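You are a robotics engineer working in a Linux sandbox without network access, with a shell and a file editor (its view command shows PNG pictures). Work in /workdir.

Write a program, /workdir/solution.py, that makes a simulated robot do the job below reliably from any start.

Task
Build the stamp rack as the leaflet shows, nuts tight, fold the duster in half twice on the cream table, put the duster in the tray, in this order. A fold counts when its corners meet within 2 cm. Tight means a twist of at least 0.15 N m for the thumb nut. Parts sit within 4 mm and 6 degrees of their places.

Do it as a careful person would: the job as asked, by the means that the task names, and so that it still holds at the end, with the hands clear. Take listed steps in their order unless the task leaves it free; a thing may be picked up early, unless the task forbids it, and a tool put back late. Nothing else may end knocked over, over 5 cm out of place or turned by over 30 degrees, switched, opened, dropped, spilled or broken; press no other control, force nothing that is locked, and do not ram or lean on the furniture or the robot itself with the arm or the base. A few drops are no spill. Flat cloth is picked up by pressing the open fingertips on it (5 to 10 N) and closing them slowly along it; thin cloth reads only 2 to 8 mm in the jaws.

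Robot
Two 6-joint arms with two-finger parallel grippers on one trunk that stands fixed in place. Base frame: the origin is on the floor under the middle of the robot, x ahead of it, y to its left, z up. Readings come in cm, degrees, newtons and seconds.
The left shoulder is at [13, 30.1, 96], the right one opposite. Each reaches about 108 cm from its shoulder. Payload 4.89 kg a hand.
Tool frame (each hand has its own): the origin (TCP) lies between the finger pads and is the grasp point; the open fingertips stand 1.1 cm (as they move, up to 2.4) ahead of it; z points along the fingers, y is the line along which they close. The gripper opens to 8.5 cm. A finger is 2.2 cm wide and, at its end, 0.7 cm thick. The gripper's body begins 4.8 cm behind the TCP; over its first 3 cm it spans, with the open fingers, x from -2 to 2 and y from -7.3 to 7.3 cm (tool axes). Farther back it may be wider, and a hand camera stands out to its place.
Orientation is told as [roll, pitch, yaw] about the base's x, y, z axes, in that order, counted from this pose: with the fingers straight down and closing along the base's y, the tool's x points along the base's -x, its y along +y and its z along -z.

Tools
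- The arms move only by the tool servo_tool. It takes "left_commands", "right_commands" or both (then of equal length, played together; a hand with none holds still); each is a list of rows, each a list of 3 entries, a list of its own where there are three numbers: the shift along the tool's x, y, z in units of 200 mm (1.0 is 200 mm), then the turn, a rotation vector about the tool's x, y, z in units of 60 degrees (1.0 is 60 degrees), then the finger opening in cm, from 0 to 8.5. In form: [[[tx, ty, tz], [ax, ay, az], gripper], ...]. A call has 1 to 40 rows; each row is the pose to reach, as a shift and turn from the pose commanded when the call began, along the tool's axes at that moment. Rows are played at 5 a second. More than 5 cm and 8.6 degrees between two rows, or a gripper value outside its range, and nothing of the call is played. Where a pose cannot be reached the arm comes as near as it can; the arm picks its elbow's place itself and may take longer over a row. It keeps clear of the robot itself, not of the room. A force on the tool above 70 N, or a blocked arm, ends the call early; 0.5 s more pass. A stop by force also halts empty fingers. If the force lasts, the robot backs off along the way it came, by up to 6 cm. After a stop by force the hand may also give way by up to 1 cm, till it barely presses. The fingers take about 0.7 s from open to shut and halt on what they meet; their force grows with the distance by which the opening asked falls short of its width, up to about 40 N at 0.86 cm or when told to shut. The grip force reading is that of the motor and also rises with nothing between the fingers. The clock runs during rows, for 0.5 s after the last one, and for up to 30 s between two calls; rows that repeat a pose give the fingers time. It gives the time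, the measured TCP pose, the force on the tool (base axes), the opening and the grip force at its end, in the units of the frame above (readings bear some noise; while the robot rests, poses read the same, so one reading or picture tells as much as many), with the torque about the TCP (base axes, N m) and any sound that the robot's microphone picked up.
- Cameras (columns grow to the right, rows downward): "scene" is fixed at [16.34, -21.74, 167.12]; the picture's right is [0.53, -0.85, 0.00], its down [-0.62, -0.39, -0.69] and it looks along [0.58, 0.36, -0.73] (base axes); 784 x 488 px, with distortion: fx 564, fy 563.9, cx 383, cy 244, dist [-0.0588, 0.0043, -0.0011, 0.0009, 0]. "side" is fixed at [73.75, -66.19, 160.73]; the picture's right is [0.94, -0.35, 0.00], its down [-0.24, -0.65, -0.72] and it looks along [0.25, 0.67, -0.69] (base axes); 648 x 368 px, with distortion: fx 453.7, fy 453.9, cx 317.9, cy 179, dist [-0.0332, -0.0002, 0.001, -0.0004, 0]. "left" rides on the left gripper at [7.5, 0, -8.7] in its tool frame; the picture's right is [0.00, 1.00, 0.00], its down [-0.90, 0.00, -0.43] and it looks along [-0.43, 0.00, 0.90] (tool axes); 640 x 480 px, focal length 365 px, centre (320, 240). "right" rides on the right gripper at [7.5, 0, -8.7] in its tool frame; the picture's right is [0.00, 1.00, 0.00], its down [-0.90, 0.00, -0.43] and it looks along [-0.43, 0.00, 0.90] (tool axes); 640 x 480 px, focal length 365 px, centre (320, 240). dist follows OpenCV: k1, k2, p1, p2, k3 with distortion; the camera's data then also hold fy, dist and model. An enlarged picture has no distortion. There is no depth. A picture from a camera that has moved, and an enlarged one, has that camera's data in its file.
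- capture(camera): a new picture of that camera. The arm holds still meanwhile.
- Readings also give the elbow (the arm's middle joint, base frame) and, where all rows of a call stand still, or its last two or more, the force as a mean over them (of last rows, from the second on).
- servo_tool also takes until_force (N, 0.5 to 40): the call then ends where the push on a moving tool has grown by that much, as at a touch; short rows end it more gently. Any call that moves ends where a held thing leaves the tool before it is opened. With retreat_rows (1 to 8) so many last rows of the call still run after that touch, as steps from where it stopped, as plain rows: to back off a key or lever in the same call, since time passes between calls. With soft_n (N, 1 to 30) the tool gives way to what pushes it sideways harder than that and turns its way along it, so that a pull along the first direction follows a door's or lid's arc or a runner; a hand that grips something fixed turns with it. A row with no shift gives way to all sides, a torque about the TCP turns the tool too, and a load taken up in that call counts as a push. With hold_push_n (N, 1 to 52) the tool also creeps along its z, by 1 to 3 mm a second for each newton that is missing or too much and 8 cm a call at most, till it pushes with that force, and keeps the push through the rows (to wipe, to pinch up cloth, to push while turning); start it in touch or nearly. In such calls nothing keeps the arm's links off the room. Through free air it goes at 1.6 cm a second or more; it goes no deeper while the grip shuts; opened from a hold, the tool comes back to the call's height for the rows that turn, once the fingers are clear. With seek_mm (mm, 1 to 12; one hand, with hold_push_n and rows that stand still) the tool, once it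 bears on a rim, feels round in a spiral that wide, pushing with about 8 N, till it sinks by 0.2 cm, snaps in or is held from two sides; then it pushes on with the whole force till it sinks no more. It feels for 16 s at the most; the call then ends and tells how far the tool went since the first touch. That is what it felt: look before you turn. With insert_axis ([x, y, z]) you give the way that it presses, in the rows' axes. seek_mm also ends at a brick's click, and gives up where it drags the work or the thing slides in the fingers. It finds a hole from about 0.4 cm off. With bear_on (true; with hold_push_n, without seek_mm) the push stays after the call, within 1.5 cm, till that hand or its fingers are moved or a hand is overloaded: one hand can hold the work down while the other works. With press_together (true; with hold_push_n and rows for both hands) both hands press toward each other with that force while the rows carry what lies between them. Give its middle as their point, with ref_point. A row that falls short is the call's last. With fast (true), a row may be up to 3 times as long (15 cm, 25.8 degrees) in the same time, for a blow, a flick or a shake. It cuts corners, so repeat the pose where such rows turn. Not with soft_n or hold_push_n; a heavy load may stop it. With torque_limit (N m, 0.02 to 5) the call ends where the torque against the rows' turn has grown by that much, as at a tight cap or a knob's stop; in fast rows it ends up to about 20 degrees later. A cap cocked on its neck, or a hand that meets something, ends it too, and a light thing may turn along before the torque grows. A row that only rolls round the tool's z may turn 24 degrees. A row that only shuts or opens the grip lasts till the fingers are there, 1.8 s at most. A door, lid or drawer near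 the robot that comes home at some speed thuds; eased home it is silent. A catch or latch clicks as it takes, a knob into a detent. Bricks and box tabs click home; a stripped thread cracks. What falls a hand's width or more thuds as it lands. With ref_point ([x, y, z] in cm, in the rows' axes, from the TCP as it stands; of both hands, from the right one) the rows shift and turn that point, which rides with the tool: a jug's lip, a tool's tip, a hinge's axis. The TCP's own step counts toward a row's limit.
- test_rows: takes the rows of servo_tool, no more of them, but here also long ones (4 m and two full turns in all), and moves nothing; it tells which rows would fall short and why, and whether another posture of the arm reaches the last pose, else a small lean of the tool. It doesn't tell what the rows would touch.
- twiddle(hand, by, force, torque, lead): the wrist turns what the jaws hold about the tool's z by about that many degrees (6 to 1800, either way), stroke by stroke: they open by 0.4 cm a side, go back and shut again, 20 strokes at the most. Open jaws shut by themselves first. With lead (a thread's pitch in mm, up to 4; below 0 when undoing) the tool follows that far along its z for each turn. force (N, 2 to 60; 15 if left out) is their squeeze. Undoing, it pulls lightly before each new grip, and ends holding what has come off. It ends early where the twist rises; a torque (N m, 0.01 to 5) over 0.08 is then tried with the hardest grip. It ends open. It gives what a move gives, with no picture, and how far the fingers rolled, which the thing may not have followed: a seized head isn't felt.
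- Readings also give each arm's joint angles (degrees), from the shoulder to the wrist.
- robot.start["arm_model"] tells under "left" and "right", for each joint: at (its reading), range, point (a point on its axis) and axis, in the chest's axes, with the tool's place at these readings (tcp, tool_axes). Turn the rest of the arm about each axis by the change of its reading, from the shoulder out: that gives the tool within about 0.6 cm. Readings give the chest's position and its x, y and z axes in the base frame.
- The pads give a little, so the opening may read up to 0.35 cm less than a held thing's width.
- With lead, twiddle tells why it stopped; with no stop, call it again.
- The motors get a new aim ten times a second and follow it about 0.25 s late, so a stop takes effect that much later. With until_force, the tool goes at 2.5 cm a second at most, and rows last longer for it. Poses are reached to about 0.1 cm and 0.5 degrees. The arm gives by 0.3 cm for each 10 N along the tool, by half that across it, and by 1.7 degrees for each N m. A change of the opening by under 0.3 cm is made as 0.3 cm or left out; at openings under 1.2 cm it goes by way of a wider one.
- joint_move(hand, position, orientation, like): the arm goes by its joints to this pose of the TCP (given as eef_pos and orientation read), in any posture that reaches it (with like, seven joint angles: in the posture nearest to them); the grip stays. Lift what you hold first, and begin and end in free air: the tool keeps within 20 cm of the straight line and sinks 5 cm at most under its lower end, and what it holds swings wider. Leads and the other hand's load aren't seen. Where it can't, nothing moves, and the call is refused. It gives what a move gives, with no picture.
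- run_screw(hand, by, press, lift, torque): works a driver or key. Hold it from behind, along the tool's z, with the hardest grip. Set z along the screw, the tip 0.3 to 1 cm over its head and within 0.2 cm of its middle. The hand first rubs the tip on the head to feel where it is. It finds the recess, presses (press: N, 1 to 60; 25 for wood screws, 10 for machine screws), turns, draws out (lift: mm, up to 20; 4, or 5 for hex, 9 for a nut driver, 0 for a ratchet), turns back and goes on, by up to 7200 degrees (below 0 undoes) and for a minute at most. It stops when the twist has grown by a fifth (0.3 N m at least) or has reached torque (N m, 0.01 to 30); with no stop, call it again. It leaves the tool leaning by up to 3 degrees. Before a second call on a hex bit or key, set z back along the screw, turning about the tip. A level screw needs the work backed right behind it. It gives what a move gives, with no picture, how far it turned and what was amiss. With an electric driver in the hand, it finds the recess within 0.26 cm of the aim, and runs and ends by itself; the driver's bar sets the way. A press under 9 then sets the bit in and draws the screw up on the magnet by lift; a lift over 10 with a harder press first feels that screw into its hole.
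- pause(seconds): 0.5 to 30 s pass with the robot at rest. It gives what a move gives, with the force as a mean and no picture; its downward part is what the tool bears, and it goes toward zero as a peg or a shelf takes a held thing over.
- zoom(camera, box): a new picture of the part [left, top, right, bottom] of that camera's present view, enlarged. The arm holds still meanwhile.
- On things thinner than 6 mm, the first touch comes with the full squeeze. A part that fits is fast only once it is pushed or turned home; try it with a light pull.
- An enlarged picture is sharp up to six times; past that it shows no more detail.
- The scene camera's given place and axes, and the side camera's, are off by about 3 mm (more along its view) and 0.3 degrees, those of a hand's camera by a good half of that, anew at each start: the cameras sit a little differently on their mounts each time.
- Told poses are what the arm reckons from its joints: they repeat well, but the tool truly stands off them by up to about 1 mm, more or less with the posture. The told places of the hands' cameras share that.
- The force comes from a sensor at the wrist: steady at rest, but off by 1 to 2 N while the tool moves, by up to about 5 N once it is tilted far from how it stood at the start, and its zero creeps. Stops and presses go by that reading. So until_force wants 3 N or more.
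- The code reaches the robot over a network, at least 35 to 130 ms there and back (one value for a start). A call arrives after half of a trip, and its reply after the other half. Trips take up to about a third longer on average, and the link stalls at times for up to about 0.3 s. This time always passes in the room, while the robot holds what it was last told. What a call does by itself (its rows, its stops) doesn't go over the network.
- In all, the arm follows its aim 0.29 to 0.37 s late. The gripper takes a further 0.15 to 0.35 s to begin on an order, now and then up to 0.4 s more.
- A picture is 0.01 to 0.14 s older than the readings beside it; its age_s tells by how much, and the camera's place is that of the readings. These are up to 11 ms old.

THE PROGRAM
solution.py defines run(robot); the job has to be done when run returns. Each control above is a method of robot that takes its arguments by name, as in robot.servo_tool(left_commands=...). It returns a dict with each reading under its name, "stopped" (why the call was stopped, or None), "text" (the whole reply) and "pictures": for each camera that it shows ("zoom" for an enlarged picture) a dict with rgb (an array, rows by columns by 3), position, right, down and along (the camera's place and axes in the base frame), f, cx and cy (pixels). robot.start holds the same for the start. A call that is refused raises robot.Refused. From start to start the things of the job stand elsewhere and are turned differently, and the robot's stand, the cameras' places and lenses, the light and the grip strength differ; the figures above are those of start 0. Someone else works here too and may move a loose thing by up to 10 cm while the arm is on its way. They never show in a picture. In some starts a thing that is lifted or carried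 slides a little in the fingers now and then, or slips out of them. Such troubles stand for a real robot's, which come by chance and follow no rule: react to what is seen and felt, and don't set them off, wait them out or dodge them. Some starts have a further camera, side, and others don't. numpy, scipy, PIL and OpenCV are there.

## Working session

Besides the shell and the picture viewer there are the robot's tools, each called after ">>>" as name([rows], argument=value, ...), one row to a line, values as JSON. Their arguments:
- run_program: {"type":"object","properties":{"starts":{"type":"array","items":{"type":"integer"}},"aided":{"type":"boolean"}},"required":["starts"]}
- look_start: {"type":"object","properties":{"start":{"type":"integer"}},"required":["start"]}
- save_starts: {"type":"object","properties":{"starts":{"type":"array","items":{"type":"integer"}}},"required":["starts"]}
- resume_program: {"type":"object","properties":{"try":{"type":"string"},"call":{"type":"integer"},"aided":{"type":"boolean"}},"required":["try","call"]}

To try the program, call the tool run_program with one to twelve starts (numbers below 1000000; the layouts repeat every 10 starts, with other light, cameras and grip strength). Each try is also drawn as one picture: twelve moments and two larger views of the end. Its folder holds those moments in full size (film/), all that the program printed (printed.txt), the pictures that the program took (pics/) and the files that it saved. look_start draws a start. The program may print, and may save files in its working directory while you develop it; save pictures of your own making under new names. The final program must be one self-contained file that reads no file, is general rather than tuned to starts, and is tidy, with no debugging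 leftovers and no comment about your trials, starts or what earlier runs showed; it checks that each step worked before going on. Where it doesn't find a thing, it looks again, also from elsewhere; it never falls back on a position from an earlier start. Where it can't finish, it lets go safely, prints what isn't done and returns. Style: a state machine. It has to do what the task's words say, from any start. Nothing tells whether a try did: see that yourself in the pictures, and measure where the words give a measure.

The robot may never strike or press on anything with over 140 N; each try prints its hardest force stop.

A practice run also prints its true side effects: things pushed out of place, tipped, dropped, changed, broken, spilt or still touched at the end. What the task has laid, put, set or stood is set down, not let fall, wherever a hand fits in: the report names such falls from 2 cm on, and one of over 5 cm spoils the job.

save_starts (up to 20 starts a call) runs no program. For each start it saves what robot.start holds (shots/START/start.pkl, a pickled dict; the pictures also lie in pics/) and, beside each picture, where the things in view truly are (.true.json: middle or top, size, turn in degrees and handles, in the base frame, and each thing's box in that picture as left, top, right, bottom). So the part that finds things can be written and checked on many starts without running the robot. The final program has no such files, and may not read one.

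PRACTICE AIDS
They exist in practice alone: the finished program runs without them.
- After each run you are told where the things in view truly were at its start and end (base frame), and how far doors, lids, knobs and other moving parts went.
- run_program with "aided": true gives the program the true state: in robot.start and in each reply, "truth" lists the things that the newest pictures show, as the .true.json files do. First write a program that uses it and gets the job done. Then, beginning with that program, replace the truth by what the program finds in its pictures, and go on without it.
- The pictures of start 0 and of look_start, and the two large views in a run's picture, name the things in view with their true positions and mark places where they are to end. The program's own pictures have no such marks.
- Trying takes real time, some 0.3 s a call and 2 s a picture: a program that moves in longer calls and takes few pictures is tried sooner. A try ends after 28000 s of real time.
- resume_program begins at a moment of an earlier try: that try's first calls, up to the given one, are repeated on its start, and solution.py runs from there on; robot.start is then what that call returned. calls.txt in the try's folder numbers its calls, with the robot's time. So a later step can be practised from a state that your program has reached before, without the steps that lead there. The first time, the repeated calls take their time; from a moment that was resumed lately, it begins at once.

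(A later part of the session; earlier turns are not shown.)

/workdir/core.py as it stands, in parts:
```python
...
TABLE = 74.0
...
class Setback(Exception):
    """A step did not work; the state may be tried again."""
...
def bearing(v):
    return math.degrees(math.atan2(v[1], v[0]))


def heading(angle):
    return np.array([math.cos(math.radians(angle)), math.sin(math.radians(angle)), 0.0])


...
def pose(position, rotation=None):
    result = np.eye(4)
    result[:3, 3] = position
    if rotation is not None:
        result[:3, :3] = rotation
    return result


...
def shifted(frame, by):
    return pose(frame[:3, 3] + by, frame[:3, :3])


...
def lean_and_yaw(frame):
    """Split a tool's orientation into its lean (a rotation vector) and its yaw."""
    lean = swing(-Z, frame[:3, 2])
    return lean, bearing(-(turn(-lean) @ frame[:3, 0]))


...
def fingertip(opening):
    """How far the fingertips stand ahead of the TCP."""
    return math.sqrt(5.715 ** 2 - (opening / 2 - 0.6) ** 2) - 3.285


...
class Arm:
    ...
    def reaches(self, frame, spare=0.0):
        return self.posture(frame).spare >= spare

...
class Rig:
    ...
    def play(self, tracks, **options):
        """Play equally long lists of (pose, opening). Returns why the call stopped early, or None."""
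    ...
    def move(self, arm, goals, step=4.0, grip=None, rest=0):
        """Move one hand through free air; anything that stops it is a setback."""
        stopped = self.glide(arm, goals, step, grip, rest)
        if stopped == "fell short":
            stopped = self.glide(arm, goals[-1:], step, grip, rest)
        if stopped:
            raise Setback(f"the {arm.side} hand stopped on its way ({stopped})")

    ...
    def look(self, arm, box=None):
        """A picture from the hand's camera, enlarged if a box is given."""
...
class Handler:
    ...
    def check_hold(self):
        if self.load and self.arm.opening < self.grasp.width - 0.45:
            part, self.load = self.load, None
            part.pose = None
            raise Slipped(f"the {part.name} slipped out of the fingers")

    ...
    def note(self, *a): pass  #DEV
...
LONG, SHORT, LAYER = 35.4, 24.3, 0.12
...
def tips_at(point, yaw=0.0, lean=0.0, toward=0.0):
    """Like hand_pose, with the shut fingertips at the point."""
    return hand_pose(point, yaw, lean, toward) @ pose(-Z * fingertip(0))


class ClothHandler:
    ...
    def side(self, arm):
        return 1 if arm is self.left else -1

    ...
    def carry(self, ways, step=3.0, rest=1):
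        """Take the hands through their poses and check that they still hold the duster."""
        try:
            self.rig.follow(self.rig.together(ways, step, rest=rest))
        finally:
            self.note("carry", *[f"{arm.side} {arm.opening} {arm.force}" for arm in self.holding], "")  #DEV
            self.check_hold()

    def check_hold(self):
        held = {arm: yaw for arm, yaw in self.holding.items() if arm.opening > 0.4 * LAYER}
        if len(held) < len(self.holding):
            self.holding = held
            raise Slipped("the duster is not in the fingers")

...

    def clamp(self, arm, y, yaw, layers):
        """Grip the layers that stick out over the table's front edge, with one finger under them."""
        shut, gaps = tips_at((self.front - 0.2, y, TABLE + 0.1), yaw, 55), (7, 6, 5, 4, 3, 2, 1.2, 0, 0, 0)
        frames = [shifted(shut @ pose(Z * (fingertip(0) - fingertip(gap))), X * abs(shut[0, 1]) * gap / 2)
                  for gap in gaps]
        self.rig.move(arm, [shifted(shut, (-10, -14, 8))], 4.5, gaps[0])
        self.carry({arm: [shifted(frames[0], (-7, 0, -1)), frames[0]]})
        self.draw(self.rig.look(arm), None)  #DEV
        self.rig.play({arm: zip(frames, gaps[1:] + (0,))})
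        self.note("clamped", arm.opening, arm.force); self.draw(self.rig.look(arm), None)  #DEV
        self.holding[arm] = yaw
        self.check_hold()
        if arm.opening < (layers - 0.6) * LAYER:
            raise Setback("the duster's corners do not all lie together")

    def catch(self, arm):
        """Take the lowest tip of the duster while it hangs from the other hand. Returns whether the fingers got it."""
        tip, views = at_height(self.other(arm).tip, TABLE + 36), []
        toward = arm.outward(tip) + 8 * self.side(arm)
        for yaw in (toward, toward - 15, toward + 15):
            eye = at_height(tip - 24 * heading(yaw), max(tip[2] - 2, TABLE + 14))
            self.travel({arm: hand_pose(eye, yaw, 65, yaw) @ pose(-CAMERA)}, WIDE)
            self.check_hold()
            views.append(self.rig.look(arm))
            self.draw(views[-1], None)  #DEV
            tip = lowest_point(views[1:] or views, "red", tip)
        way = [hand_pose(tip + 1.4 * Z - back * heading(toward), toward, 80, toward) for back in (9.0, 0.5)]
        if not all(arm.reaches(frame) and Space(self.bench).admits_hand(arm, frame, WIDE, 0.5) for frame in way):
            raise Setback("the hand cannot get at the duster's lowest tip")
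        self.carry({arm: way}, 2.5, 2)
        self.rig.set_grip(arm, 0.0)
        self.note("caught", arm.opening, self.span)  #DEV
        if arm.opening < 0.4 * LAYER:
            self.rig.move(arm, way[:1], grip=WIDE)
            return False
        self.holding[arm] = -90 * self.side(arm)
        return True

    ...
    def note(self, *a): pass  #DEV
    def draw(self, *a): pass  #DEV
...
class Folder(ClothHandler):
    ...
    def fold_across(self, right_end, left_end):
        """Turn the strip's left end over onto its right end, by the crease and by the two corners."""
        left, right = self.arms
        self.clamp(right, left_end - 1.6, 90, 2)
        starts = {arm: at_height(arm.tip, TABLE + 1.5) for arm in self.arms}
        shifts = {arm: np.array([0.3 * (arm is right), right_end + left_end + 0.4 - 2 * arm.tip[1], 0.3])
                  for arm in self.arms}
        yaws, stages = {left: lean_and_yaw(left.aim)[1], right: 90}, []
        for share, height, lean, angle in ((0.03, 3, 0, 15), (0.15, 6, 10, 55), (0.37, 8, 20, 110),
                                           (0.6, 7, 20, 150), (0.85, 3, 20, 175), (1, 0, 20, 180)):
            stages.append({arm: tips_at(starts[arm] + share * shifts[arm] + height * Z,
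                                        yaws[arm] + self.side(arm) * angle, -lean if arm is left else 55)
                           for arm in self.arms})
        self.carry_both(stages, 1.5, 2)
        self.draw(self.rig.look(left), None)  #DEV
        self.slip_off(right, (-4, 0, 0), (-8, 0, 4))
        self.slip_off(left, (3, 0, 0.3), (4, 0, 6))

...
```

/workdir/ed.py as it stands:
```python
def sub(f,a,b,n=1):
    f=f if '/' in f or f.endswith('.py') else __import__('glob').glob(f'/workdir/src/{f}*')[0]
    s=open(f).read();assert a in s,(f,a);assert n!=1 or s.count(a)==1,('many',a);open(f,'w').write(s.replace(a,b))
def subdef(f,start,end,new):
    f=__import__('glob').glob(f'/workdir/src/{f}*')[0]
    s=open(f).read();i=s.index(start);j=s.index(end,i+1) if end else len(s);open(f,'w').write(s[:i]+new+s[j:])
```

```bash
cd /workdir && cat src/00_head.py src/10_geom.py src/20_arm.py src/75_outline.py
```

```text
"""Build the stamp rack, fold the duster twice and put it in the tray.

Lengths are in cm, angles in degrees, forces in N. A pose is a 4 x 4 matrix in the base frame.
The job is a state machine (see Job): each state looks, acts, checks, and names the next state.
"""
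import itertools
import math
from collections import namedtuple
from functools import cached_property, lru_cache

import cv2
import numpy as np
from scipy.ndimage import binary_fill_holes, gaussian_filter1d, grey_opening, maximum_filter1d
from scipy.spatial import ConvexHull, KDTree
from scipy.spatial.transform import Rotation

TABLE = 74.0
X, Y, Z = np.eye(3)
DOWN = np.diag([-1.0, 1.0, -1.0])
WIDE = 8.5


class Setback(Exception):
    """A step did not work; the state may be tried again."""


class Slipped(Setback):
    """The fingers no longer hold what they should."""
# ---------------------------------------------------------------- geometry

def norm(v):
    return np.linalg.norm(v, axis=-1)


def unit(v):
    v = np.asarray(v, float)
    return v / np.maximum(norm(v), 1e-9)[..., None]


def wrap(angle, period=360.0):
    return (angle + period / 2) % period - period / 2


def bearing(v):
    return math.degrees(math.atan2(v[1], v[0]))


def heading(angle):
    return np.array([math.cos(math.radians(angle)), math.sin(math.radians(angle)), 0.0])


def angle_between(a, b):
    return math.degrees(math.acos(min(1.0, max(-1.0, unit(a) @ unit(b)))))


def cross(a, b):
    return np.array([a[1] * b[2] - a[2] * b[1], a[2] * b[0] - a[0] * b[2], a[0] * b[1] - a[1] * b[0]])


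def turn(vector):
    """The rotation matrix of a rotation vector in degrees."""
    return cv2.Rodrigues(np.radians(np.asarray(vector, float)))[0]


def turn_vector(rotation):
    return Rotation.from_matrix(rotation).as_rotvec(degrees=True)


def swing(a, b):
    """The shortest rotation vector that takes direction a to direction b."""
    axis = cross(a, b)
    if norm(axis) < 1e-6:
        axis = cross(a, X if abs(a[0]) < 0.9 else Y)
    return unit(axis) * angle_between(a, b)


def pose(position, rotation=None):
    result = np.eye(4)
    result[:3, 3] = position
    if rotation is not None:
        result[:3, :3] = rotation
    return result


def level(position, yaw=0.0):
    return pose(position, turn(Z * yaw))


def inverse(frame):
    return pose(-frame[:3, :3].T @ frame[:3, 3], frame[:3, :3].T)


def apply(frame, points):
    return np.asarray(points, float) @ frame[:3, :3].T + frame[:3, 3]


def shifted(frame, by):
    return pose(frame[:3, 3] + by, frame[:3, :3])


def at_height(point, z):
    return np.array([point[0], point[1], z], float)


def hand_pose(position, yaw=0.0, lean=0.0, toward=0.0):
    """Fingers down and turned by yaw, then leant so that they point toward a bearing."""
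    return pose(position, turn(heading(toward - 90) * lean) @ turn(Z * yaw) @ DOWN)


def lean_and_yaw(frame):
    """Split a tool's orientation into its lean (a rotation vector) and its yaw."""
    lean = swing(-Z, frame[:3, 2])
    return lean, bearing(-(turn(-lean) @ frame[:3, 0]))


def box_corners(low, high):
    return np.array(list(itertools.product(*zip(low, high))), float)


def rectangle(depth, width, middle=(0.0, 0.0)):
    return np.array([(-1, -1), (1, -1), (1, 1), (-1, 1)]) * (depth / 2, width / 2) + middle


def circle(radius, middle=(0.0, 0.0), count=16):
    angles = np.arange(count) * 2 * np.pi / count
    return np.c_[np.cos(angles), np.sin(angles)] * radius + middle


def stations(length, pitch):
    """Evenly spread fractions along a length, about one for each pitch."""
    count = max(1, round(length / pitch))
    return (np.arange(count) + 0.5) / count


def segment_distance(points, a, b):
    share = np.clip((points - a) @ (b - a) / max((b - a) @ (b - a), 1e-9), 0, 1)
    return norm(points - a - share[..., None] * (b - a))
# ---------------------------------------------------------------- the arms

CAMERA = np.array([7.5, 0.0, -8.7])
GIVE = 0.03
LANDMARKS = np.array([(0, 0, 0), (0, 0, -20), CAMERA])
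Posture = namedtuple("Posture", "pan roll spare joints")


def fingertip(opening):
    """How far the fingertips stand ahead of the TCP."""
    return math.sqrt(5.715 ** 2 - (opening / 2 - 0.6) ** 2) - 3.285


@lru_cache(maxsize=256)
def hand_boxes(opening):
    """The hand as boxes (low and high corner, tool frame); the first four are the fingers."""
    tip, gap, outer = fingertip(opening), opening / 2, 6.3 + 0.12 * opening
    paired = [(1.1, gap, gap + 0.7, tip - 3.8, tip),
              (0.8, gap + 0.7, gap + 1.35, tip - 3.8, tip - 0.65),
              (1.9, max(gap - 0.3, 0), gap + 3.0, tip - 5.4, tip - 3.8),
              (2.0, min(gap, 2.5), (gap + 3.6 + outer) / 2, tip - 6.9, tip - 5.4),
              (2.0, min(gap, 2.5), outer, -9.6, tip - 6.9)]
    boxes = []
    for half, near, far, back, front in paired:
        boxes += [((-half, near, back), (half, far, front)), ((-half, -far, back), (half, -near, front))]
    boxes += [((-1.6, -4.3, -9.6), (1.6, 4.3, -4.8)), ((-3.6, -3.8, -20), (3.6, 3.8, -9.6)),
              ((-5.4, -1.6, -12.5), (-3, 1.6, -8)), ((3, -1.5, -13), (10, 1.5, -7.9))]
    return np.array(boxes)


class Arm:
    """One arm: its readings, the pose it was last told to take, and what it can reach."""

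    def __init__(self, side, start):
        self.side = side
        model = start["arm_model"][side]
        point, axis = np.array(model["point"]), np.array(model["axis"])
        across = axis[1]
        self.shoulder = point[0] + start["chest position"]
        self.upper = norm(cross(point[3] - point[1], across))
        self.fore = norm(cross(point[4] - point[3], across))
        self.offset = (point[5] - point[0]) @ across
        self.knuckle = abs((point[6] - point[5]) @ axis[5])
        self.length = abs((np.array(model["tcp"]) - point[5]) @ axis[6])
        self.camera_shift = np.zeros(3)
        self.white = None
        self.read(start)
        self.aim = self.pose
        self.grip = min(self.opening, WIDE)

    def read(self, reply):
        rotation = Rotation.from_euler("xyz", reply[f"{self.side}_orientation"], degrees=True)
        self.pose = pose(reply[f"{self.side}_eef_pos"], rotation.as_matrix() @ DOWN)
        self.force = np.array(reply[f"{self.side}_wrist_force"], float)
        self.torque = np.array(reply[f"{self.side}_torque"], float)
        self.opening = float(reply[f"{self.side}_opening"])

    @property
    def position(self):
        return self.pose[:3, 3]

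    @property
    def tip(self):
        """Where the shut fingertips are."""
        return apply(self.pose, Z * fingertip(0))

    @property
    def unloaded(self):
        """Where the tool would be if the arm did not give way to a clear push."""
        return shifted(self.pose, -GIVE * self.force * (norm(self.force) > 7))

    def posture(self, frame):
        """The arm's posture for a tool pose; spare is below zero if a limit is passed."""
        along = frame[:3, 2]
        wrist = frame[:3, 3] - self.length * along - self.shoulder
        radius = max(math.hypot(wrist[0], wrist[1]), abs(self.offset) + 1)
        pan = bearing(wrist) - math.degrees(math.asin(self.offset / radius))
        out, across = heading(pan), heading(pan + 90)
        link = cross(along, across)
        squareness = math.sqrt(link @ link)
        link /= max(squareness, 1e-6)
        knuckle = wrist - self.knuckle * link
        end = knuckle - self.offset * across
        span = math.sqrt(end @ end)
        roll = math.degrees(math.atan2(cross(link, frame[:3, 0]) @ along, -link @ frame[:3, 0]))
        spare = min(self.upper + self.fore - 0.5 - span, span - 24,
                    (171 - abs(roll)) / 3, (squareness - 0.5) * 30)
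        raised = math.acos(min(1.0, (self.upper ** 2 + span ** 2 - self.fore ** 2) / (2 * self.upper * span)))
        rise = math.atan2(end[2], end @ out) + raised
        elbow = self.upper * (math.cos(rise) * out + math.sin(rise) * Z)
        joints = np.array([wrist + 8 * along, wrist - 2 * along, wrist, knuckle - 2 * link, knuckle, end, elbow])
        return Posture(pan, roll, spare, joints + self.shoulder)

    def reaches(self, frame, spare=0.0):
        return self.posture(frame).spare >= spare

    def outward(self, point):
        return bearing(np.asarray(point)[:2] - self.shoulder[:2])

    def drawn_in(self, frame):
        """The pose, moved toward the shoulder as far as the arm's length demands."""
        inward = -heading(self.outward(frame[:3, 3]))
        for distance in np.arange(0, 25, 0.25):
            if self.reaches(shifted(frame, inward * distance)):
                return shifted(frame, inward * distance)
        return frame

    def between(self, start, goal):
        """The way between two poses as a function of its share, and the angle turned on it.

        The hand turns the way round that keeps the last joint inside its range.
        """
        (lean0, yaw0), (lean1, yaw1) = lean_and_yaw(start), lean_and_yaw(goal)
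        first, last = self.posture(start), self.posture(goal)
        expected = last.roll + last.pan - first.roll - first.pan
        spin = expected + wrap(yaw1 - yaw0 - expected)

        def way(share):
            rotation = turn(lean0 + share * (lean1 - lean0)) @ turn(Z * (yaw0 + share * spin)) @ DOWN
            return pose(start[:3, 3] + share * (goal[:3, 3] - start[:3, 3]), rotation)

        probes = [way(share)[:3, :3] for share in np.linspace(0, 1, 5)]
        return way, 4 * max(norm(turn_vector(a.T @ b)) for a, b in zip(probes, probes[1:]))

    def line(self, goals, step=4.0, start=None):
        """Poses through the goals, near enough to each other to be rows."""
        poses, start = [], self.aim if start is None else start
        for goal in goals:
            way, angle = self.between(start, goal)
            count = max(1, math.ceil(norm(goal[:3, 3] - start[:3, 3]) / step), math.ceil(angle / 7.8))
            poses += [way((k + 1) / count) for k in range(count)]
            start = goal
        return poses

    def row(self, frame, grip):
        change = inverse(self.aim) @ frame
        return [(change[:3, 3] / 20).tolist(), (turn_vector(change[:3, :3]) / 60).tolist(), float(grip)]


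class Rig:
    """The robot's controls, in terms of poses in the base frame."""

    def __init__(self, robot):
        self.robot = robot
        self.left, self.right = Arm("left", robot.start), Arm("right", robot.start)
        self.reply = robot.start
        self.heard = ""

    def servo(self, commands, **options):
        rows = {f"{arm.side}_commands": rows for arm, rows in commands.items()}
        try:
            self.reply = self.robot.servo_tool(**rows, **options)
        except self.robot.Refused as refusal:
            raise Setback(f"a move was refused: {refusal}") from refusal
        self.left.read(self.reply)
        self.right.read(self.reply)
        self.heard += "".join(line for line in self.reply["text"].splitlines() if "heard" in line)
        return self.reply["stopped"]

    def play(self, tracks, **options):
        """Play equally long lists of (pose, opening). Returns why the call stopped early, or None."""
        tracks = {arm: list(track) for arm, track in tracks.items()}
        while any(tracks.values()):
            count = 40
            for arm, track in tracks.items():
                turned = [np.trace(arm.aim[:3, :3].T @ frame[:3, :3]) < -0.9 for frame, _ in track[:count]]
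                count = max(1, turned.index(True)) if any(turned) else len(turned)
            commands = {arm: [arm.row(*entry) for entry in track[:count]] for arm, track in tracks.items()}
            stopped = self.servo(commands, **options)
            if not stopped and "hand out of" in self.reply["text"]:
                stopped = "out of reach"
            for arm, track in tracks.items():
                arm.aim, arm.grip = track[count - 1]
                del track[:count]
                astray = norm(arm.position - arm.aim[:3, 3]) > 0.8 + 0.07 * norm(arm.force)
                if astray and not stopped and "hold_push_n" not in options:
                    stopped = "fell short"
            for arm in tracks:
                if stopped or "hold_push_n" in options:
                    arm.aim = arm.unloaded
                elif norm(arm.force) < 5:
                    arm.aim = arm.between(arm.aim, arm.pose)[0](0.35)
            if stopped:
                return stopped
        return None

    def follow(self, tracks):
        """Play tracks through free air. If anything stops them, go back a little; that is a setback."""
        ways = {arm: [arm.aim] + [frame for frame, _ in track] for arm, track in tracks.items()}
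        stopped = self.play(tracks)
        if stopped:
            for arm, way in ways.items():
                reached = np.argmin([norm(apply(frame, LANDMARKS) - apply(arm.pose, LANDMARKS)).sum() for frame in way])
                self.glide(arm, way[max(reached - 2, 0):reached + 1][::-1])
            raise Setback(f"the hand stopped on its way ({stopped})")

    def glide(self, arm, goals, step=4.0, grip=None, rest=0, **options):
        """Move one hand through the goals. Returns why it stopped early, or None."""
        poses = arm.line(goals, step)
        grip = arm.grip if grip is None else grip
        return self.play({arm: [(frame, grip) for frame in poses + poses[-1:] * rest]}, **options)

    def move(self, arm, goals, step=4.0, grip=None, rest=0):
        """Move one hand through free air; anything that stops it is a setback."""
        stopped = self.glide(arm, goals, step, grip, rest)
        if stopped == "fell short":
            stopped = self.glide(arm, goals[-1:], step, grip, rest)
        if stopped:
            raise Setback(f"the {arm.side} hand stopped on its way ({stopped})")

    def together(self, goals, step=3.0, grip=None, rest=0):
        """Tracks that take the hands through equally many goals, arriving at each at the same time."""
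        tracks = {arm: [] for arm in goals}
        for stage in zip(*goals.values()):
            starts = [track[-1][0] if track else arm.aim for arm, track in tracks.items()]
            count = max(len(arm.line([goal], step, start)) for arm, start, goal in zip(goals, starts, stage))
            for arm, start, goal in zip(goals, starts, stage):
                way = arm.between(start, goal)[0]
                tracks[arm] += [(way((k + 1) / count), arm.grip if grip is None else grip) for k in range(count)]
        return {arm: track + track[-1:] * rest for arm, track in tracks.items()}

    def set_grip(self, arm, opening):
        self.play({arm: [(arm.aim, opening)]})

    def settle(self, arm, goal, point=(0.0, 0.0, 0.0), tolerance=0.04, tries=5):
        """Nudge the hand until a point that rides with it is over its place in the goal pose."""
        for _ in range(tries):
            error = apply(goal, point) - apply(arm.pose, point)
            if norm(error[:2]) <= tolerance and abs(error[2]) <= 0.15:
                return
            self.move(arm, [shifted(arm.aim, 0.8 * error)])

    def roll(self, arm, angle, grip, sink=0.0, step=23.0, lead_in=0, end_grip=None, **options):
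        """Turn the hand about its own axis, sinking as it goes."""
        count = max(1, math.ceil(abs(angle) / step))
        shares = [0.0] * lead_in + [(k + 1) / count for k in range(count)]
        rows = [[[0.0, 0.0, share * sink / 20], [0.0, 0.0, share * angle / 60], grip] for share in shares]
        if end_grip is not None:
            rows.append(rows[-1][:2] + [end_grip])
        stopped = self.servo({arm: rows}, **options)
        arm.grip = rows[-1][2]
        arm.aim = arm.unloaded if stopped or "hold_push_n" in options else arm.aim @ level(Z * sink, angle)
        return stopped

    def calibrate(self, arm):
        """Learn the table's white and, from the open fingers, where the hand's camera really sits."""
        if arm.opening < WIDE - 0.2:
            self.set_grip(arm, WIDE)
        arm.white = self.look(arm).white
        shift, score = camera_offset([self.look(arm, (left, 270, left + 160, 390)) for left in (80, 400)])
        if score > 0.5:
            arm.camera_shift = arm.camera_shift + shift

    def look(self, arm, box=None):
        """A picture from the hand's camera, enlarged if a box is given."""
        try:
            if box is None:
                picture = self.robot.capture(camera=arm.side)["pictures"][arm.side]
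            else:
                picture = self.robot.zoom(camera=arm.side, box=[int(v) for v in box])["pictures"]["zoom"]
        except self.robot.Refused as refusal:
            raise Setback(f"a picture was refused: {refusal}") from refusal
        return View(picture, arm.pose, arm.opening, arm.camera_shift, arm.white)

    def look_at(self, arm, points, margin=1.0):
        """An enlarged picture that just holds the points."""
        local = apply(inverse(arm.pose), points) - CAMERA - arm.camera_shift
        depth = np.maximum(local @ (-0.43, 0.0, 0.903), 1.0)
        pixels = np.c_[local[:, 1], local @ (-0.903, 0.0, -0.43)] * 365 / depth[:, None] + (320, 240)
        border = margin * 365 / depth.min()
        low, high = np.maximum(pixels.min(0) - border, 0), np.minimum(pixels.max(0) + border, (640, 480))
        size = np.array([4, 3]) * math.ceil(np.clip(max((high - low) / (4, 3)), 32, 160))
        if size[0] > 560:
            return self.look(arm)
        corner = np.clip(np.round((low + high - size) / 2), 0, (640, 480) - size)
        return self.look(arm, [*corner, *(corner + size)])
# ---------------------------------------------------------------- silhouettes

# inward: the direction that halves the angle; sharpness: by how much the outline turns right at the point.
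Tip = namedtuple("Tip", "point inward angle sharpness")


def silhouette(view, colour, others=()):
    """The pixels round the largest thing of a colour, other parts of a like colour left out."""
    mask = (view.likeness(colour) > 0.5).astype(np.uint8) * view.clear
    for part in others:
        hull = view.project(apply(part.pose, part.shape.hull))
        cv2.fillConvexPoly(mask, cv2.convexHull(hull.round().astype(np.int32)), 0)
    mask = cv2.morphologyEx(mask, cv2.MORPH_CLOSE, np.ones((3, 3), np.uint8))
    contours = cv2.findContours(mask, cv2.RETR_EXTERNAL, cv2.CHAIN_APPROX_NONE)[0]
    contour = max(contours, key=cv2.contourArea, default=None)
    if contour is None or cv2.contourArea(contour) < 1500:
        raise Setback(f"nothing large and {colour} is in sight")
    return np.r_[contour[:, 0], contour[:1, 0]]


def lowest_point(views, colour, guess):
    """The lowest point of a thing that hangs before the cameras; the guess fills in what they cannot tell."""
    weight = np.diag([1e-3, 1e-3, 0.0])
    total = weight @ guess
    for view in views:
        rays = unit(view.rays(silhouette(view, colour)))
        ray = unit(rays[rays[:, 2] < rays[:, 2].min() + 0.006].mean(0))
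        off_ray = np.eye(3) - np.outer(ray, ray)
        weight, total = weight + off_ray, total + off_ray @ view.eye
    return np.linalg.solve(weight, total)


class Outline:
    """The silhouette of the largest thing of a colour in a view, laid onto a level plane."""

    PITCH = 0.1

    def __init__(self, view, colour, z, others=()):
        ring = view.onto(silhouette(view, colour, others), z)
        run = np.r_[0, np.cumsum(norm(np.diff(ring, axis=0)))]
        ring = np.column_stack([np.interp(np.arange(0, run[-1], self.PITCH), run, column) for column in ring.T])
        self.points = gaussian_filter1d(ring, 1.0, axis=0, mode="wrap")
        self.free = pick_pixels(cv2.erode(view.clear, np.ones((7, 7), np.uint8)), view.project(self.points)) > 0
        self.polygon = self.points[:, :2].astype(np.float32)
        self.area = cv2.contourArea(self.polygon)
        (x, y), sides, angle = cv2.minAreaRect(self.polygon)
        self.length, self.width = max(sides), min(sides)
        self.frame = level((x, y, z), wrap(angle + 90 * (sides[0] > sides[1]), 180))

    def depth(self, point):
        """How far inside the silhouette a point is (below zero: outside)."""
        return cv2.pointPolygonTest(self.polygon, (float(point[0]), float(point[1])), True)

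    def legs(self, length):
        return [unit(np.roll(self.points, side * round(length / self.PITCH), 0) - self.points) for side in (1, -1)]

    @cached_property
    def tips(self):
        """The places where the outline comes to a point."""
        wide, close = (np.degrees(np.arccos(np.clip((a * b).sum(1), -1, 1))) for a, b in map(self.legs, (2.5, 0.7)))
        inward, blunt = unit(sum(self.legs(4.0))), wide + 0.5 * close
        peaks = np.flatnonzero((blunt == -maximum_filter1d(-blunt, 41, mode="wrap")) & (wide < 150) & self.free)
        return [Tip(self.points[k], inward[k], wide[k], 180 - close[k])
                for k in peaks if self.depth(self.points[k] + inward[k]) > 0]

    def tip_near(self, point, within):
        tips = [tip for tip in self.tips if norm((tip.point - point)[:2]) < within]
        if not tips:
            raise Setback("the duster's corner is no longer where it was")
        return min(tips, key=lambda tip: norm((tip.point - point)[:2]) + tip.angle / 40)

    def corner_pairs(self, shortest, longest, bluntest=122):
        """The pairs of roughly square tips that are so far apart, the left one first."""
        corners = sorted((tip for tip in self.tips if 62 < tip.angle < bluntest), key=lambda tip: -tip.point[1])
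        return [(a, b) for a, b in itertools.combinations(corners, 2) if shortest < norm(a.point - b.point) < longest]

    def bend(self, a, b):
        """Where the outline between two tips is farthest from the straight line, and how far that is."""
        first, last = sorted(np.argmin(norm(self.points - tip.point)) for tip in (a, b))
        arc = min(self.points[first:last + 1], np.r_[self.points[last:], self.points[:first + 1]], key=len)
        distances = segment_distance(arc, a.point, b.point)
        return arc[distances.argmax()], distances.max()

    def across(self, a, b):
        """The direction that leads squarely from the line between two tips into the silhouette."""
        normal = unit(cross(Z, b.point - a.point))
        return normal * np.sign(normal @ (self.frame[:3, 3] - a.point))


def hem_strength(view, start, direction):
    """How clearly the edge of a layer of cloth shows on the layer under it, from a point in about a direction."""
    along, aside = np.arange(0.6, 7, 0.05)[:, None, None], np.arange(-1.2, 1.21, 0.04)[:, None]
    strengths = []
    for angle in bearing(direction) + np.arange(-15, 16, 2):
        points = start + along * heading(angle) + aside * heading(angle + 90)
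        profile = np.log(pick_pixels(view.image[..., 0], view.project(points)) + 0.02).mean(0)
        strengths.append(np.abs(gaussian_filter1d(profile, 1.5) - gaussian_filter1d(profile, 6))[18:-18].max())
    return max(strengths)


def table_edge(view, guess):
    """How far ahead of the robot the table's top begins; the guess is a point near that edge."""
    xs, ys = np.meshgrid(guess[0] + np.arange(-11, 11, 0.05), guess[1] + np.arange(-25, 25, 0.5), indexing="ij")
    points = np.stack([xs, ys, np.full(xs.shape, TABLE)], -1)
    brightness = np.log(pick_pixels(view.image, view.project(points)).min(-1) + 0.1)
    steps = np.median(gaussian_filter1d(brightness, 3, axis=0, order=1) * view.shows(points - X), axis=1)
    return xs[steps.argmax(), 0]


def find_square(view, colour, side, guess, within):
    """The level pose of a square thing near a guessed one, and the share of it that shows."""
    steps = np.arange(-within - side / 2, within + side / 2, side / 63)
    local = np.stack([*np.meshgrid(steps, steps), np.zeros((len(steps),) * 2)], -1)
    found = []
    for angle in range(-45, 45, 3):
        frame = guess @ level((0, 0, 0), angle)
        points = apply(frame, local)
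        votes = view.shows(points) * (view.colour_at(colour, points) - view.colour_at("table", points))
        scores = cv2.blur(votes, (63, 63), borderType=cv2.BORDER_CONSTANT) - norm(local) / 1000 - abs(angle) / 5000
        found.append((pose(points.reshape(-1, 3)[scores.argmax()], frame[:3, :3]), scores.max()))
    return max(found, key=lambda entry: entry[1])
```

```bash
cd /workdir && cat dev_log.py dev_c.py dev_g.py tmp/fake.py tmp/fake_main.py build.py
```

```text
import pickle, traceback, time as _time, builtins as _bi
np.set_printoptions(suppress=True, precision=2, linewidth=200)
NAMES={'base':'stamp rack base','pad':'small ink pad','post':'rack post','bar':'slotted bar','stamp':'round stamp','nut':'thumb nut','knob':'stamp knob'}
class Stop(BaseException): pass
_TXT=[];_BRIEF=[]
class Spy:
    def __init__(s, robot): s.r=robot; s.truth=robot.start.get('truth'); s.clock=robot.start.get('clock',0); s.calls=0; s.pics=0; s.log=[]; s.limit=1e9; s.wall=1e9; s.t0=_time.time()
    def __getattr__(s, name):
        f=getattr(s.r,name)
        if name not in ('servo_tool','capture','zoom','pause','joint_move','twiddle'): return f
        def g(**k):
            if s.clock>s.limit or _time.time()-s.t0>s.wall: raise Stop()
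            o=f(**k); s.calls+=1; s.clock=o.get('clock',s.clock)
            if name in('capture','zoom'): s.truth=o.get('truth'); s.pics+=1
            for l in o['text'].splitlines():
                if 'so far' in l: continue
                if 'heard' in l or 'hand out of' in l or 'left the' in l or '70 N' in l or 'block' in l: say('!!',l[:200])
            return o
        return g
SPY=None
def _fmt(a): return f'{a:.2f}' if isinstance(a,(float,np.floating)) else str(a)
def say(*a): _TXT.append(' '.join([f'[{SPY.calls} {SPY.clock:.0f}s]',*map(_fmt,a)]))
def print(*a): say('>>',*a);_BRIEF.append(_TXT[-1][:110])
def _note(self,label,part,*a): say(label,getattr(part,'name',part),*a)
def _err(p):
    T=[t for t in SPY.truth or [] if t['name']==NAMES.get(p.kind)]
    if not T or p.pose is None: return ''
    t=min(T,key=lambda t:norm(p.middle-t['centre']))
    return f"err {p.middle-t['centre']} tilt {p.tilt:.0f}/{t['tilt']}"+('' if p.kind in('nut','knob') else f" yaw {wrap(p.yaw-90-t['yaw']):.1f}")
def _pack(v): return dict(jpg=cv2.imencode('.jpg',v.rgb,[1,96,cv2.IMWRITE_JPEG_SAMPLING_FACTOR,cv2.IMWRITE_JPEG_SAMPLING_FACTOR_444])[1].tobytes(),**{k:getattr(v,k) for k in('tool','opening','eye','axes','focal','centre','white')})
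def _show(self,label,views,part=None,*a):
    B=self.bench
    SPY.log.append(dict(label=label,call=SPY.calls,views=[_pack(v) for v in views],poses=[None if p.pose is None else p.pose.copy() for p in B.parts],fitted=[p.fitted for p in B.parts],part=None if part is None else B.parts.index(part),truth=SPY.truth,heaps=B.heaps))
    n=len(SPY.log)-1
    if part is None: say(f'#{n}',label,' '.join(f"{p.name}:{'MISSING' if p.pose is None else f'{p.middle.round(1)}/{p.tilt:.0f}'}" for p in B.parts if not p.fitted))
    else: say(f'#{n}',label,part.name,part.middle,_err(part) or f'tilt {part.tilt:.0f}',*a)
Handler.note=_note;Handler.show=_show
_run=run
def main(robot): _run(robot)
def run(robot):
    global SPY
    SPY=Spy(robot)
    try: main(SPY)
    except Stop: print('LIMIT')
    except Exception: _TXT.append(traceback.format_exc());_BRIEF.append(_TXT[-1][-400:])
    pickle.dump(SPY.log,open('log.pkl','wb'))
    print('END real',round(_time.time()-SPY.t0),'pics',SPY.pics)
    open('log.txt','w').write('\n'.join(_TXT)+'\n')
    _bi.print('\n'.join(_BRIEF[-9:]))
def TD():
    return next((t for t in SPY.truth or [] if t['name']=='duster'),None)
def _draw(self,view,o):
    t=TD();SPY.log.append(dict(label='cloth',call=SPY.calls,views=[_pack(view)],outline=None if o is None else o.points[::2],tips=[] if o is None else [tuple(x) for x in o.tips],truth=t))
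    say(f'#{len(SPY.log)-1}','-' if o is None else f'area {o.area:.0f} {o.length:.1f}x{o.width:.1f}',t and (t['own_corners'],t['lies_open']))
ClothHandler.draw=_draw;ClothHandler.note=lambda self,*a: say(*a)
ClothHandler.snap=lambda F,size: snap(F,np.mean([a.position for a in F.holding],0)-Z*size/5,size)
def setup(robot):
    J=Job(robot);rig=J.rig;b=J.builder
    for arm in (rig.left,rig.right): rig.calibrate(arm)
    rig.move(rig.right,[hand_pose((52,-25,TABLE+28))])
    b.travel(hand_pose((68,56,TABLE+30)),WIDE);v=rig.look(rig.left);b.bench.search(b.bench.board,[v]);m=b.bench.board.middle
    b.travel(hand_pose(at_height(m,TABLE+30)+(4,-13,0)),WIDE);v=rig.look(rig.left);b.bench.search(b.bench.base,[v])
    n=0
    for t in list(SPY.truth):
        if t['name'] in('round stamp','thumb nut','stamp knob') and t['centre'][1]<m[1]-12.5:
            c=np.array(t['centre']);z=max(t['foot_top_z'][1]-1.3,74.3)+2.3;up=hand_pose(at_height(c,95),90 if c[1]>m[1]-16 else 0);dn=shifted(up,Z*(z-95));far=hand_pose((m[0]-8+4*n,m[1]+24,95));n+=1
            rig.glide(rig.left,[up,dn],grip=5.,rest=2);rig.set_grip(rig.left,0);rig.glide(rig.left,[up,far,shifted(far,Z*(z+1-95))],4.9);rig.set_grip(rig.left,5.);rig.glide(rig.left,[far],4.9)
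    for i in (1,2,3,4,5,9,10,11):
        p=b.candidates(PLACES[i])[0];p.pose=b.target(PLACES[i]);p.fitted=True
    say('STATE',b.bench.board.pose[:3,3].tolist(),b.bench.base.pose[:3,3].tolist(),b.bench.base.yaw)
    return J
def scene(F):
    p=F.rig.robot.capture(camera='scene')['pictures']['scene'];t=TD()
    SPY.log.append(dict(label='scene',jpg=cv2.imencode('.jpg',p['rgb'][...,::-1])[1].tobytes(),cam={k:v for k,v in p.items() if k!='rgb'},truth=t));say(f'#{len(SPY.log)-1} scene',t and t['own_corners'])
def resumed(robot,board,base,yaw,tray,tyaw):
    J=Job(robot);b=J.builder;B=b.bench
    B.board.pose=level((*board,TABLE),0);B.base.pose=level((*base,TABLE),yaw)
    for i in (1,2,3,4,5,9,10,11):
        p=b.candidates(PLACES[i])[0];p.pose=b.target(PLACES[i]);p.fitted=True
    F=J.folder;F.tray.pose=level((*tray,TABLE),tyaw);B.fixtures=[F.tray];F.front=58.5 if board[0]<77 else 63.5;J.leave_rack();J.fallback=J.set_duster_down
    for a in F.arms:
        if a.opening<1.5: a.grip=0.;F.holding[a]=lean_and_yaw(a.aim)[1]
    return J
_CAM={}
def snap(F,centre,size=50,cam='scene'):
    r=F.rig.robot
    if cam not in _CAM: _CAM[cam]=r.capture(camera=cam)['pictures'][cam]
    c=_CAM[cam];P=np.array([c['right'],c['down'],c['along']])@(np.array(centre)-c['position']);u=P[:2]/P[2]*c['f']+(c['cx'],c['cy']);h=size/2*c['f']/P[2]
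    H,W=c['rgb'].shape[:2];u=np.clip(u,h,(W-h,H-h))
    p=r.zoom(camera=cam,box=[int(v) for v in (*(u-h),*(u+h))])['pictures']['zoom'];t=TD()
    SPY.log.append(dict(label='snap',jpg=cv2.imencode('.jpg',p['rgb'][...,::-1])[1].tobytes(),cam={k:v for k,v in p.items() if k!='rgb'},truth=t));say(f'#{len(SPY.log)-1} snap',t and (t['own_corners'],t['centre']))

def gaps():
    if not TD(): return ''
    c=np.array(TD()['own_corners']);return np.sort([norm(a-b) for a,b in itertools.combinations(c,2)]).round(1)
def rep(l,o): print(l,f'{o.area:.0f} {o.length:.1f}x{o.width:.1f}',gaps())
HANGS=[]
def _probe(F):
    if not SPY.r.start.get('truth'): return
    a=next(iter(F.holding));F.rig.robot.capture(camera='scene');t=TD()
    HANGS.append(t and np.sort(norm(np.array(t['own_corners'])-a.tip)).round().astype(int).tolist());say('hang',a.side,HANGS[-1])
ClothHandler.probe=_probe
def cz(): return np.array(TD()['own_corners']).round(1).tolist()
def near(F,arm,p,h=16):
    F.travel({arm:hand_pose(at_height(p,TABLE+h))},WIDE);return F.outline(F.rig.look(arm))
def r92(robot): return resumed(robot,(74.5,54.92),(95.04,41.56),-0.39,(77.4,-13.88),-51.47)
Folder.report=lambda s,l,o:rep(l,o);Job.trace=lambda s,n:say('==',n)
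def main(robot):
    SPY.wall=1500
    J=setup(robot);J.run(J.leave_rack)
# kinematic fake robot: checks rows and flow with canned pictures
import sys;sys.path.insert(0,'/workdir')
import solution as S, numpy as np, pickle
from dev import *
class Rb:
    class Refused(Exception): pass
    start=ST0
    def __init__(s): s.p={'left':LEFT.pose,'right':RIGHT.pose};s.g={'left':8.5,'right':8.5}
    def servo_tool(s,**k):
        r=dict(ST0,stopped=None,text='')
        for side in s.p:
            p0=last=s.p[side]
            for t,a,g in k.get(side+'_commands',[]):
                p=p0@pose(np.array(t)*20,turn(np.array(a)*60));assert norm(p[:3,3]-last[:3,3])<=(15 if k.get('fast') else 5) and norm(turn_vector(last[:3,:3].T@p[:3,:3]))<8.6 and 0<=g<=8.5
                if not (LEFT if side=='left' else RIGHT).reaches(p,-.3): print('unreach',side,p[:3,3])
                last=p;s.g[side]=g
            s.p[side]=last;r[side+'_eef_pos']=last[:3,3];r[side+'_orientation']=Rotation.from_matrix(last[:3,:3]@DOWN).as_euler('xyz',degrees=True);r[side+'_opening']=max(s.g[side],.5)
        return r


S.TD=lambda:None;S.print=lambda *a:0;S.ClothHandler.draw=lambda *a:0;S.ClothHandler.probe=lambda *a:0
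LAY=[(98.5,29,82.2,-10,-65),(103.5,24,81.7,-15.4,-84),(98.5,24,77.7,-13.8,-51),(103.5,19,85.1,-16.9,-79),(103.5,19,86.6,-19.5,-107),(98.5,19,78.1,-20.2,-84),(98.5,24,78.1,-15.1,-103),(98.5,29,80,-9.5,-87),(98.5,34,76.2,-5.1,-70),(98.5,24,81.6,-14.4,-73)]
exec(open('tmp/fake_main.py').read())

for k,(tx,ty,x,y,a) in enumerate(LAY):
    J=S.resumed(Rb(),(tx-24,ty+31),(tx-6,ty+18),0,(x,y),a);F=J.folder;L,R=F.arms;S.SPY=S.Spy(F.rig.robot);F.rig.look=lambda *a:0;F.update_tray=lambda *a:0;print('layout',k)
    F.look_down(L,6,np.mean(F.lane),30);F.find_tray();F.look_down(L,12,np.mean(F.lane),46)
    m=np.array([F.front+12,np.mean(F.lane),74.2]);P={L:S.Pinch(m,16*Y,-Y,(0,)),R:S.Pinch(m,-16*Y,Y,(0,180))}
    F.travel({a:shifted(f,9*Z) for a,f in F.pinch_poses(P).items()},5.);F.pinch(P)
    F.draw_on(F.stretch(19,32),8);F.let_go(R);F.look_down(R,6,L.tip[1]-27,32);e=L.tip[1]-33.6,L.tip[1]+1.8;print(' flip')
    F.fold_across(*e);F.look_down(L,8,L.tip[1]+7,18);print(' tray');F.put_in_tray(e[0]);F.look_down(R,x-F.front,y,32);J.stand_clear()
import glob,sys
final='--final' in sys.argv
parts=[open(f).read().rstrip('\n') for f in sorted(glob.glob('/workdir/src/*.py'))]
core='\n\n\n'.join(parts)+'\n'
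open('/workdir/core.py','w').write(core)
if final: core=''.join(l for l in core.splitlines(True) if '#DEV' not in l)
open('/workdir/solution.py','w').write(core+''.join('\n\n'+open(f).read() for f in sys.argv[1:] if not f.startswith('--')))
compile(open('/workdir/solution.py').read(),'solution.py','exec')
```

```bash
cd /workdir && export PYTHONPATH=$PYTHONPATH:/workdir && cat > tmp/e.py <<'EOF'
from ed import *
subdef('80','    def clamp(','    def catch(','''    def clamp(self, arm, y, yaw, layers):
        """Grip the layers that stick out over the table's front edge, with one finger under them.

        The hand points as nearly straight ahead as the arm's length allows. Returns that bearing.
        """
        for toward in range(0, 40, 5):
            shut = tips_at((self.front - 0.2 - toward / 55, y, TABLE + 0.1), yaw + toward, 55, toward)
            if arm.reaches(shut, 0.5):
                break
        ahead, gaps = heading(toward), (7, 6, 5, 4, 3, 2, 1.2, 0, 0, 0)
        frames = [shifted(shut @ pose(Z * (fingertip(0) - fingertip(gap))), ahead * 0.287 * gap) for gap in gaps]
        self.rig.move(arm, [shifted(shut, (-10, -14, 8))], 4.5, gaps[0])
        self.carry({arm: [shifted(frames[0], -7 * ahead - Z), frames[0]]})
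        self.draw(self.rig.look(arm), None)  #DEV
        self.rig.play({arm: zip(frames, gaps[1:] + (0,))})
        self.note("clamped", toward, arm.opening, arm.force); self.draw(self.rig.look(arm), None)  #DEV
        self.holding[arm] = yaw
        self.check_hold()
        if arm.opening < (layers - 0.6) * LAYER:
            raise Setback("the duster's corners do not all lie together")
        return toward

''')
sub('85','''        self.clamp(right, left_end - 1.6, 90, 2)
''','''        toward = self.clamp(right, left_end - 1.6, 90, 2)
''')
sub('85','''        yaws, stages = {left: lean_and_yaw(left.aim)[1], right: 90}, []
''','''        yaw, stages = lean_and_yaw(left.aim)[1], []
''')
sub('85','''            stages.append({arm: tips_at(starts[arm] + share * shifts[arm] + height * Z,
                                        yaws[arm] + self.side(arm) * angle, -lean if arm is left else 55)
                           for arm in self.arms})
''','''            points = {arm: starts[arm] + share * shifts[arm] + height * Z for arm in self.arms}
            ahead = toward * (1 - angle / 90)
            stages.append({left: tips_at(points[left], yaw + angle, -lean),
                           right: tips_at(points[right], ahead + 90 - angle, 55, ahead)})
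''')
EOF
python3 tmp/e.py && python3 build.py dev_log.py dev_c.py dev_g.py && python3 tmp/fake.py 2>&1 | uniq -c | head -80; cat dev_f3.py
```

```text
      1 layout 0
      1  flip
      3 unreach right [58.87 42.7  75.04]
      1  tray
      1 layout 1
      1  flip
      1  tray
      1 layout 2
      1  flip
      1  tray
      1 layout 3
      1  flip
      1  tray
      1 layout 4
      1  flip
      1  tray
      1 layout 5
      1  flip
      1  tray
      1 layout 6
      1  flip
      1  tray
      1 layout 7
      1  flip
      3 unreach right [58.97 41.34 75.04]
      1  tray
      1 layout 8
      1  flip
      3 unreach right [58.45 47.61 75.04]
      1 unreach right [57.99 47.4  75.19]
      1  tray
      1 layout 9
      1  flip
      1  tray
def fp(p,to,tilt,roll=-90): return hand_pose(p,to+roll,90-tilt,to)@pose(-Z*fingertip(0))
def lay1(F):
    span=F.fold_lengthwise(F.outline(F.rig.look(F.left)));last=V['last']
    st=[{a:shifted(f,-2*Y) for a,f in F.abreast(F.front+x,h,span).items()} for x,h in((-12,18),(-12,13),(-7,7),(last-5,4),(last,1.2))]
    F.carry_both(st[:3],3.5,0);F.carry_both(st[3:],2.)
def flat(F,arm,y,tilt,roll=-90,to=0):
    g=fp((F.front-.7,y,TABLE+.15),to,tilt,roll);s=math.sin(math.radians(tilt))
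    at=lambda k: shifted(g@pose(Z*(fingertip(0)-fingertip(k))),k/2*s*X)
    F.rig.move(arm,[shifted(g,-10*X+8*Z-14*Y)],4.5,7.)
    F.carry({arm:[shifted(at(7),-7*X-1*Z),at(7)]},3);F.draw(F.rig.look(arm),None)
    F.rig.play({arm:[(at(k),j) for k,j in zip((7,6,5,4,3,2,1,0,0,0),(6,5,4,3,2,1.2,0,0,0,0))]})
    print('flat',arm.opening,arm.force);F.draw(F.rig.look(arm),None);F.holding[arm]=Hold(Pinch(0,0,0),roll)
def fold2(F):
    L,R=F.arms;l1=R.tip+.6*Z+V['dl']*Y;F.let_go(R);yaw=lean_and_yaw(L.aim)[1];print('yaw',yaw)
    F.travel({R:hand_pose((F.front+5,l1[1]+4,TABLE+32))},WIDE);o=F.outline(F.rig.look(R));rep('strip',o);print(cz())
    nl,nr=(o.tip_toward(-X+y*Y).point for y in(1,-1));print(nl,nr)
    flat(F,R,nl[1]-1.6,35,90)
    l0,r0=L.tip,R.tip+1.2*Z;r1=np.array([r0[0],nr[1]+1.6+V['dl'],TABLE+1.8])
    W=((.03,3,0,15),(.15,6,10,55),(.37,8,20,110),(.6,7,20,150),(.85,3,20,175),(1,0,20,180))
    F.carry({L:[hand_pose(l0+s*(l1-l0)+h*Z,yaw+r,l,180)@pose(-Z*fingertip(0)) for s,h,l,r in W],R:[fp(r0+s*(r1-r0)+h*Z,0,35,90-r) for s,h,l,r in W]},1.5,2)
    F.draw(F.rig.look(L),None);F.draw(F.rig.look(R),None)
    F.holding={};F.rig.set_grip(R,1.5);F.carry({R:[shifted(R.aim,-4*X),shifted(R.aim,-8*X+4*Z)]},1.5)
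    F.rig.set_grip(L,2.);F.carry({L:[shifted(L.aim,3*X+.3*Z),shifted(L.aim,4*X+6*Z)]},1.5,0)
    o=near(F,L,(F.front+7,nr[1]+7));rep('fold2',o);print(cz())
    return nr
def tray(F,nr):
    L,R=F.arms
    F.rig.move(L,[hand_pose((F.front,F.lane[1]+8,TABLE+24))],4.9);flat(F,R,nr[1]+1.8,35,-90)
    to=wrap(F.tray.yaw,90);u=heading(to+45);c=F.tray.pose[:3,3]
    F.carry({R:[fp(R.tip+(4,5,10),0,50),fp(R.tip+(6,8,24),0,70),fp(c+12*u+25*Z,to,70)]},2.,3);F.draw(F.rig.look(R),None)
    F.carry({R:[fp(c+p*u+h*Z,to,t) for p,h,t in((12,20,70),(6,14,60),(-2,8,50),(-8,3,45))]},1.5);F.draw(F.rig.look(R),None)
    F.holding={};F.rig.set_grip(R,1.5);F.carry({R:[R.aim@pose(-8*Z)]},1.5)
    o=near(F,R,c,22);rep('tray',o);print(cz())
def main(robot):
    F=r92(robot)
    if not F.holding:
        for a in F.arms: F.rig.calibrate(a)
        lay1(F)
    tray(F,fold2(F))
```

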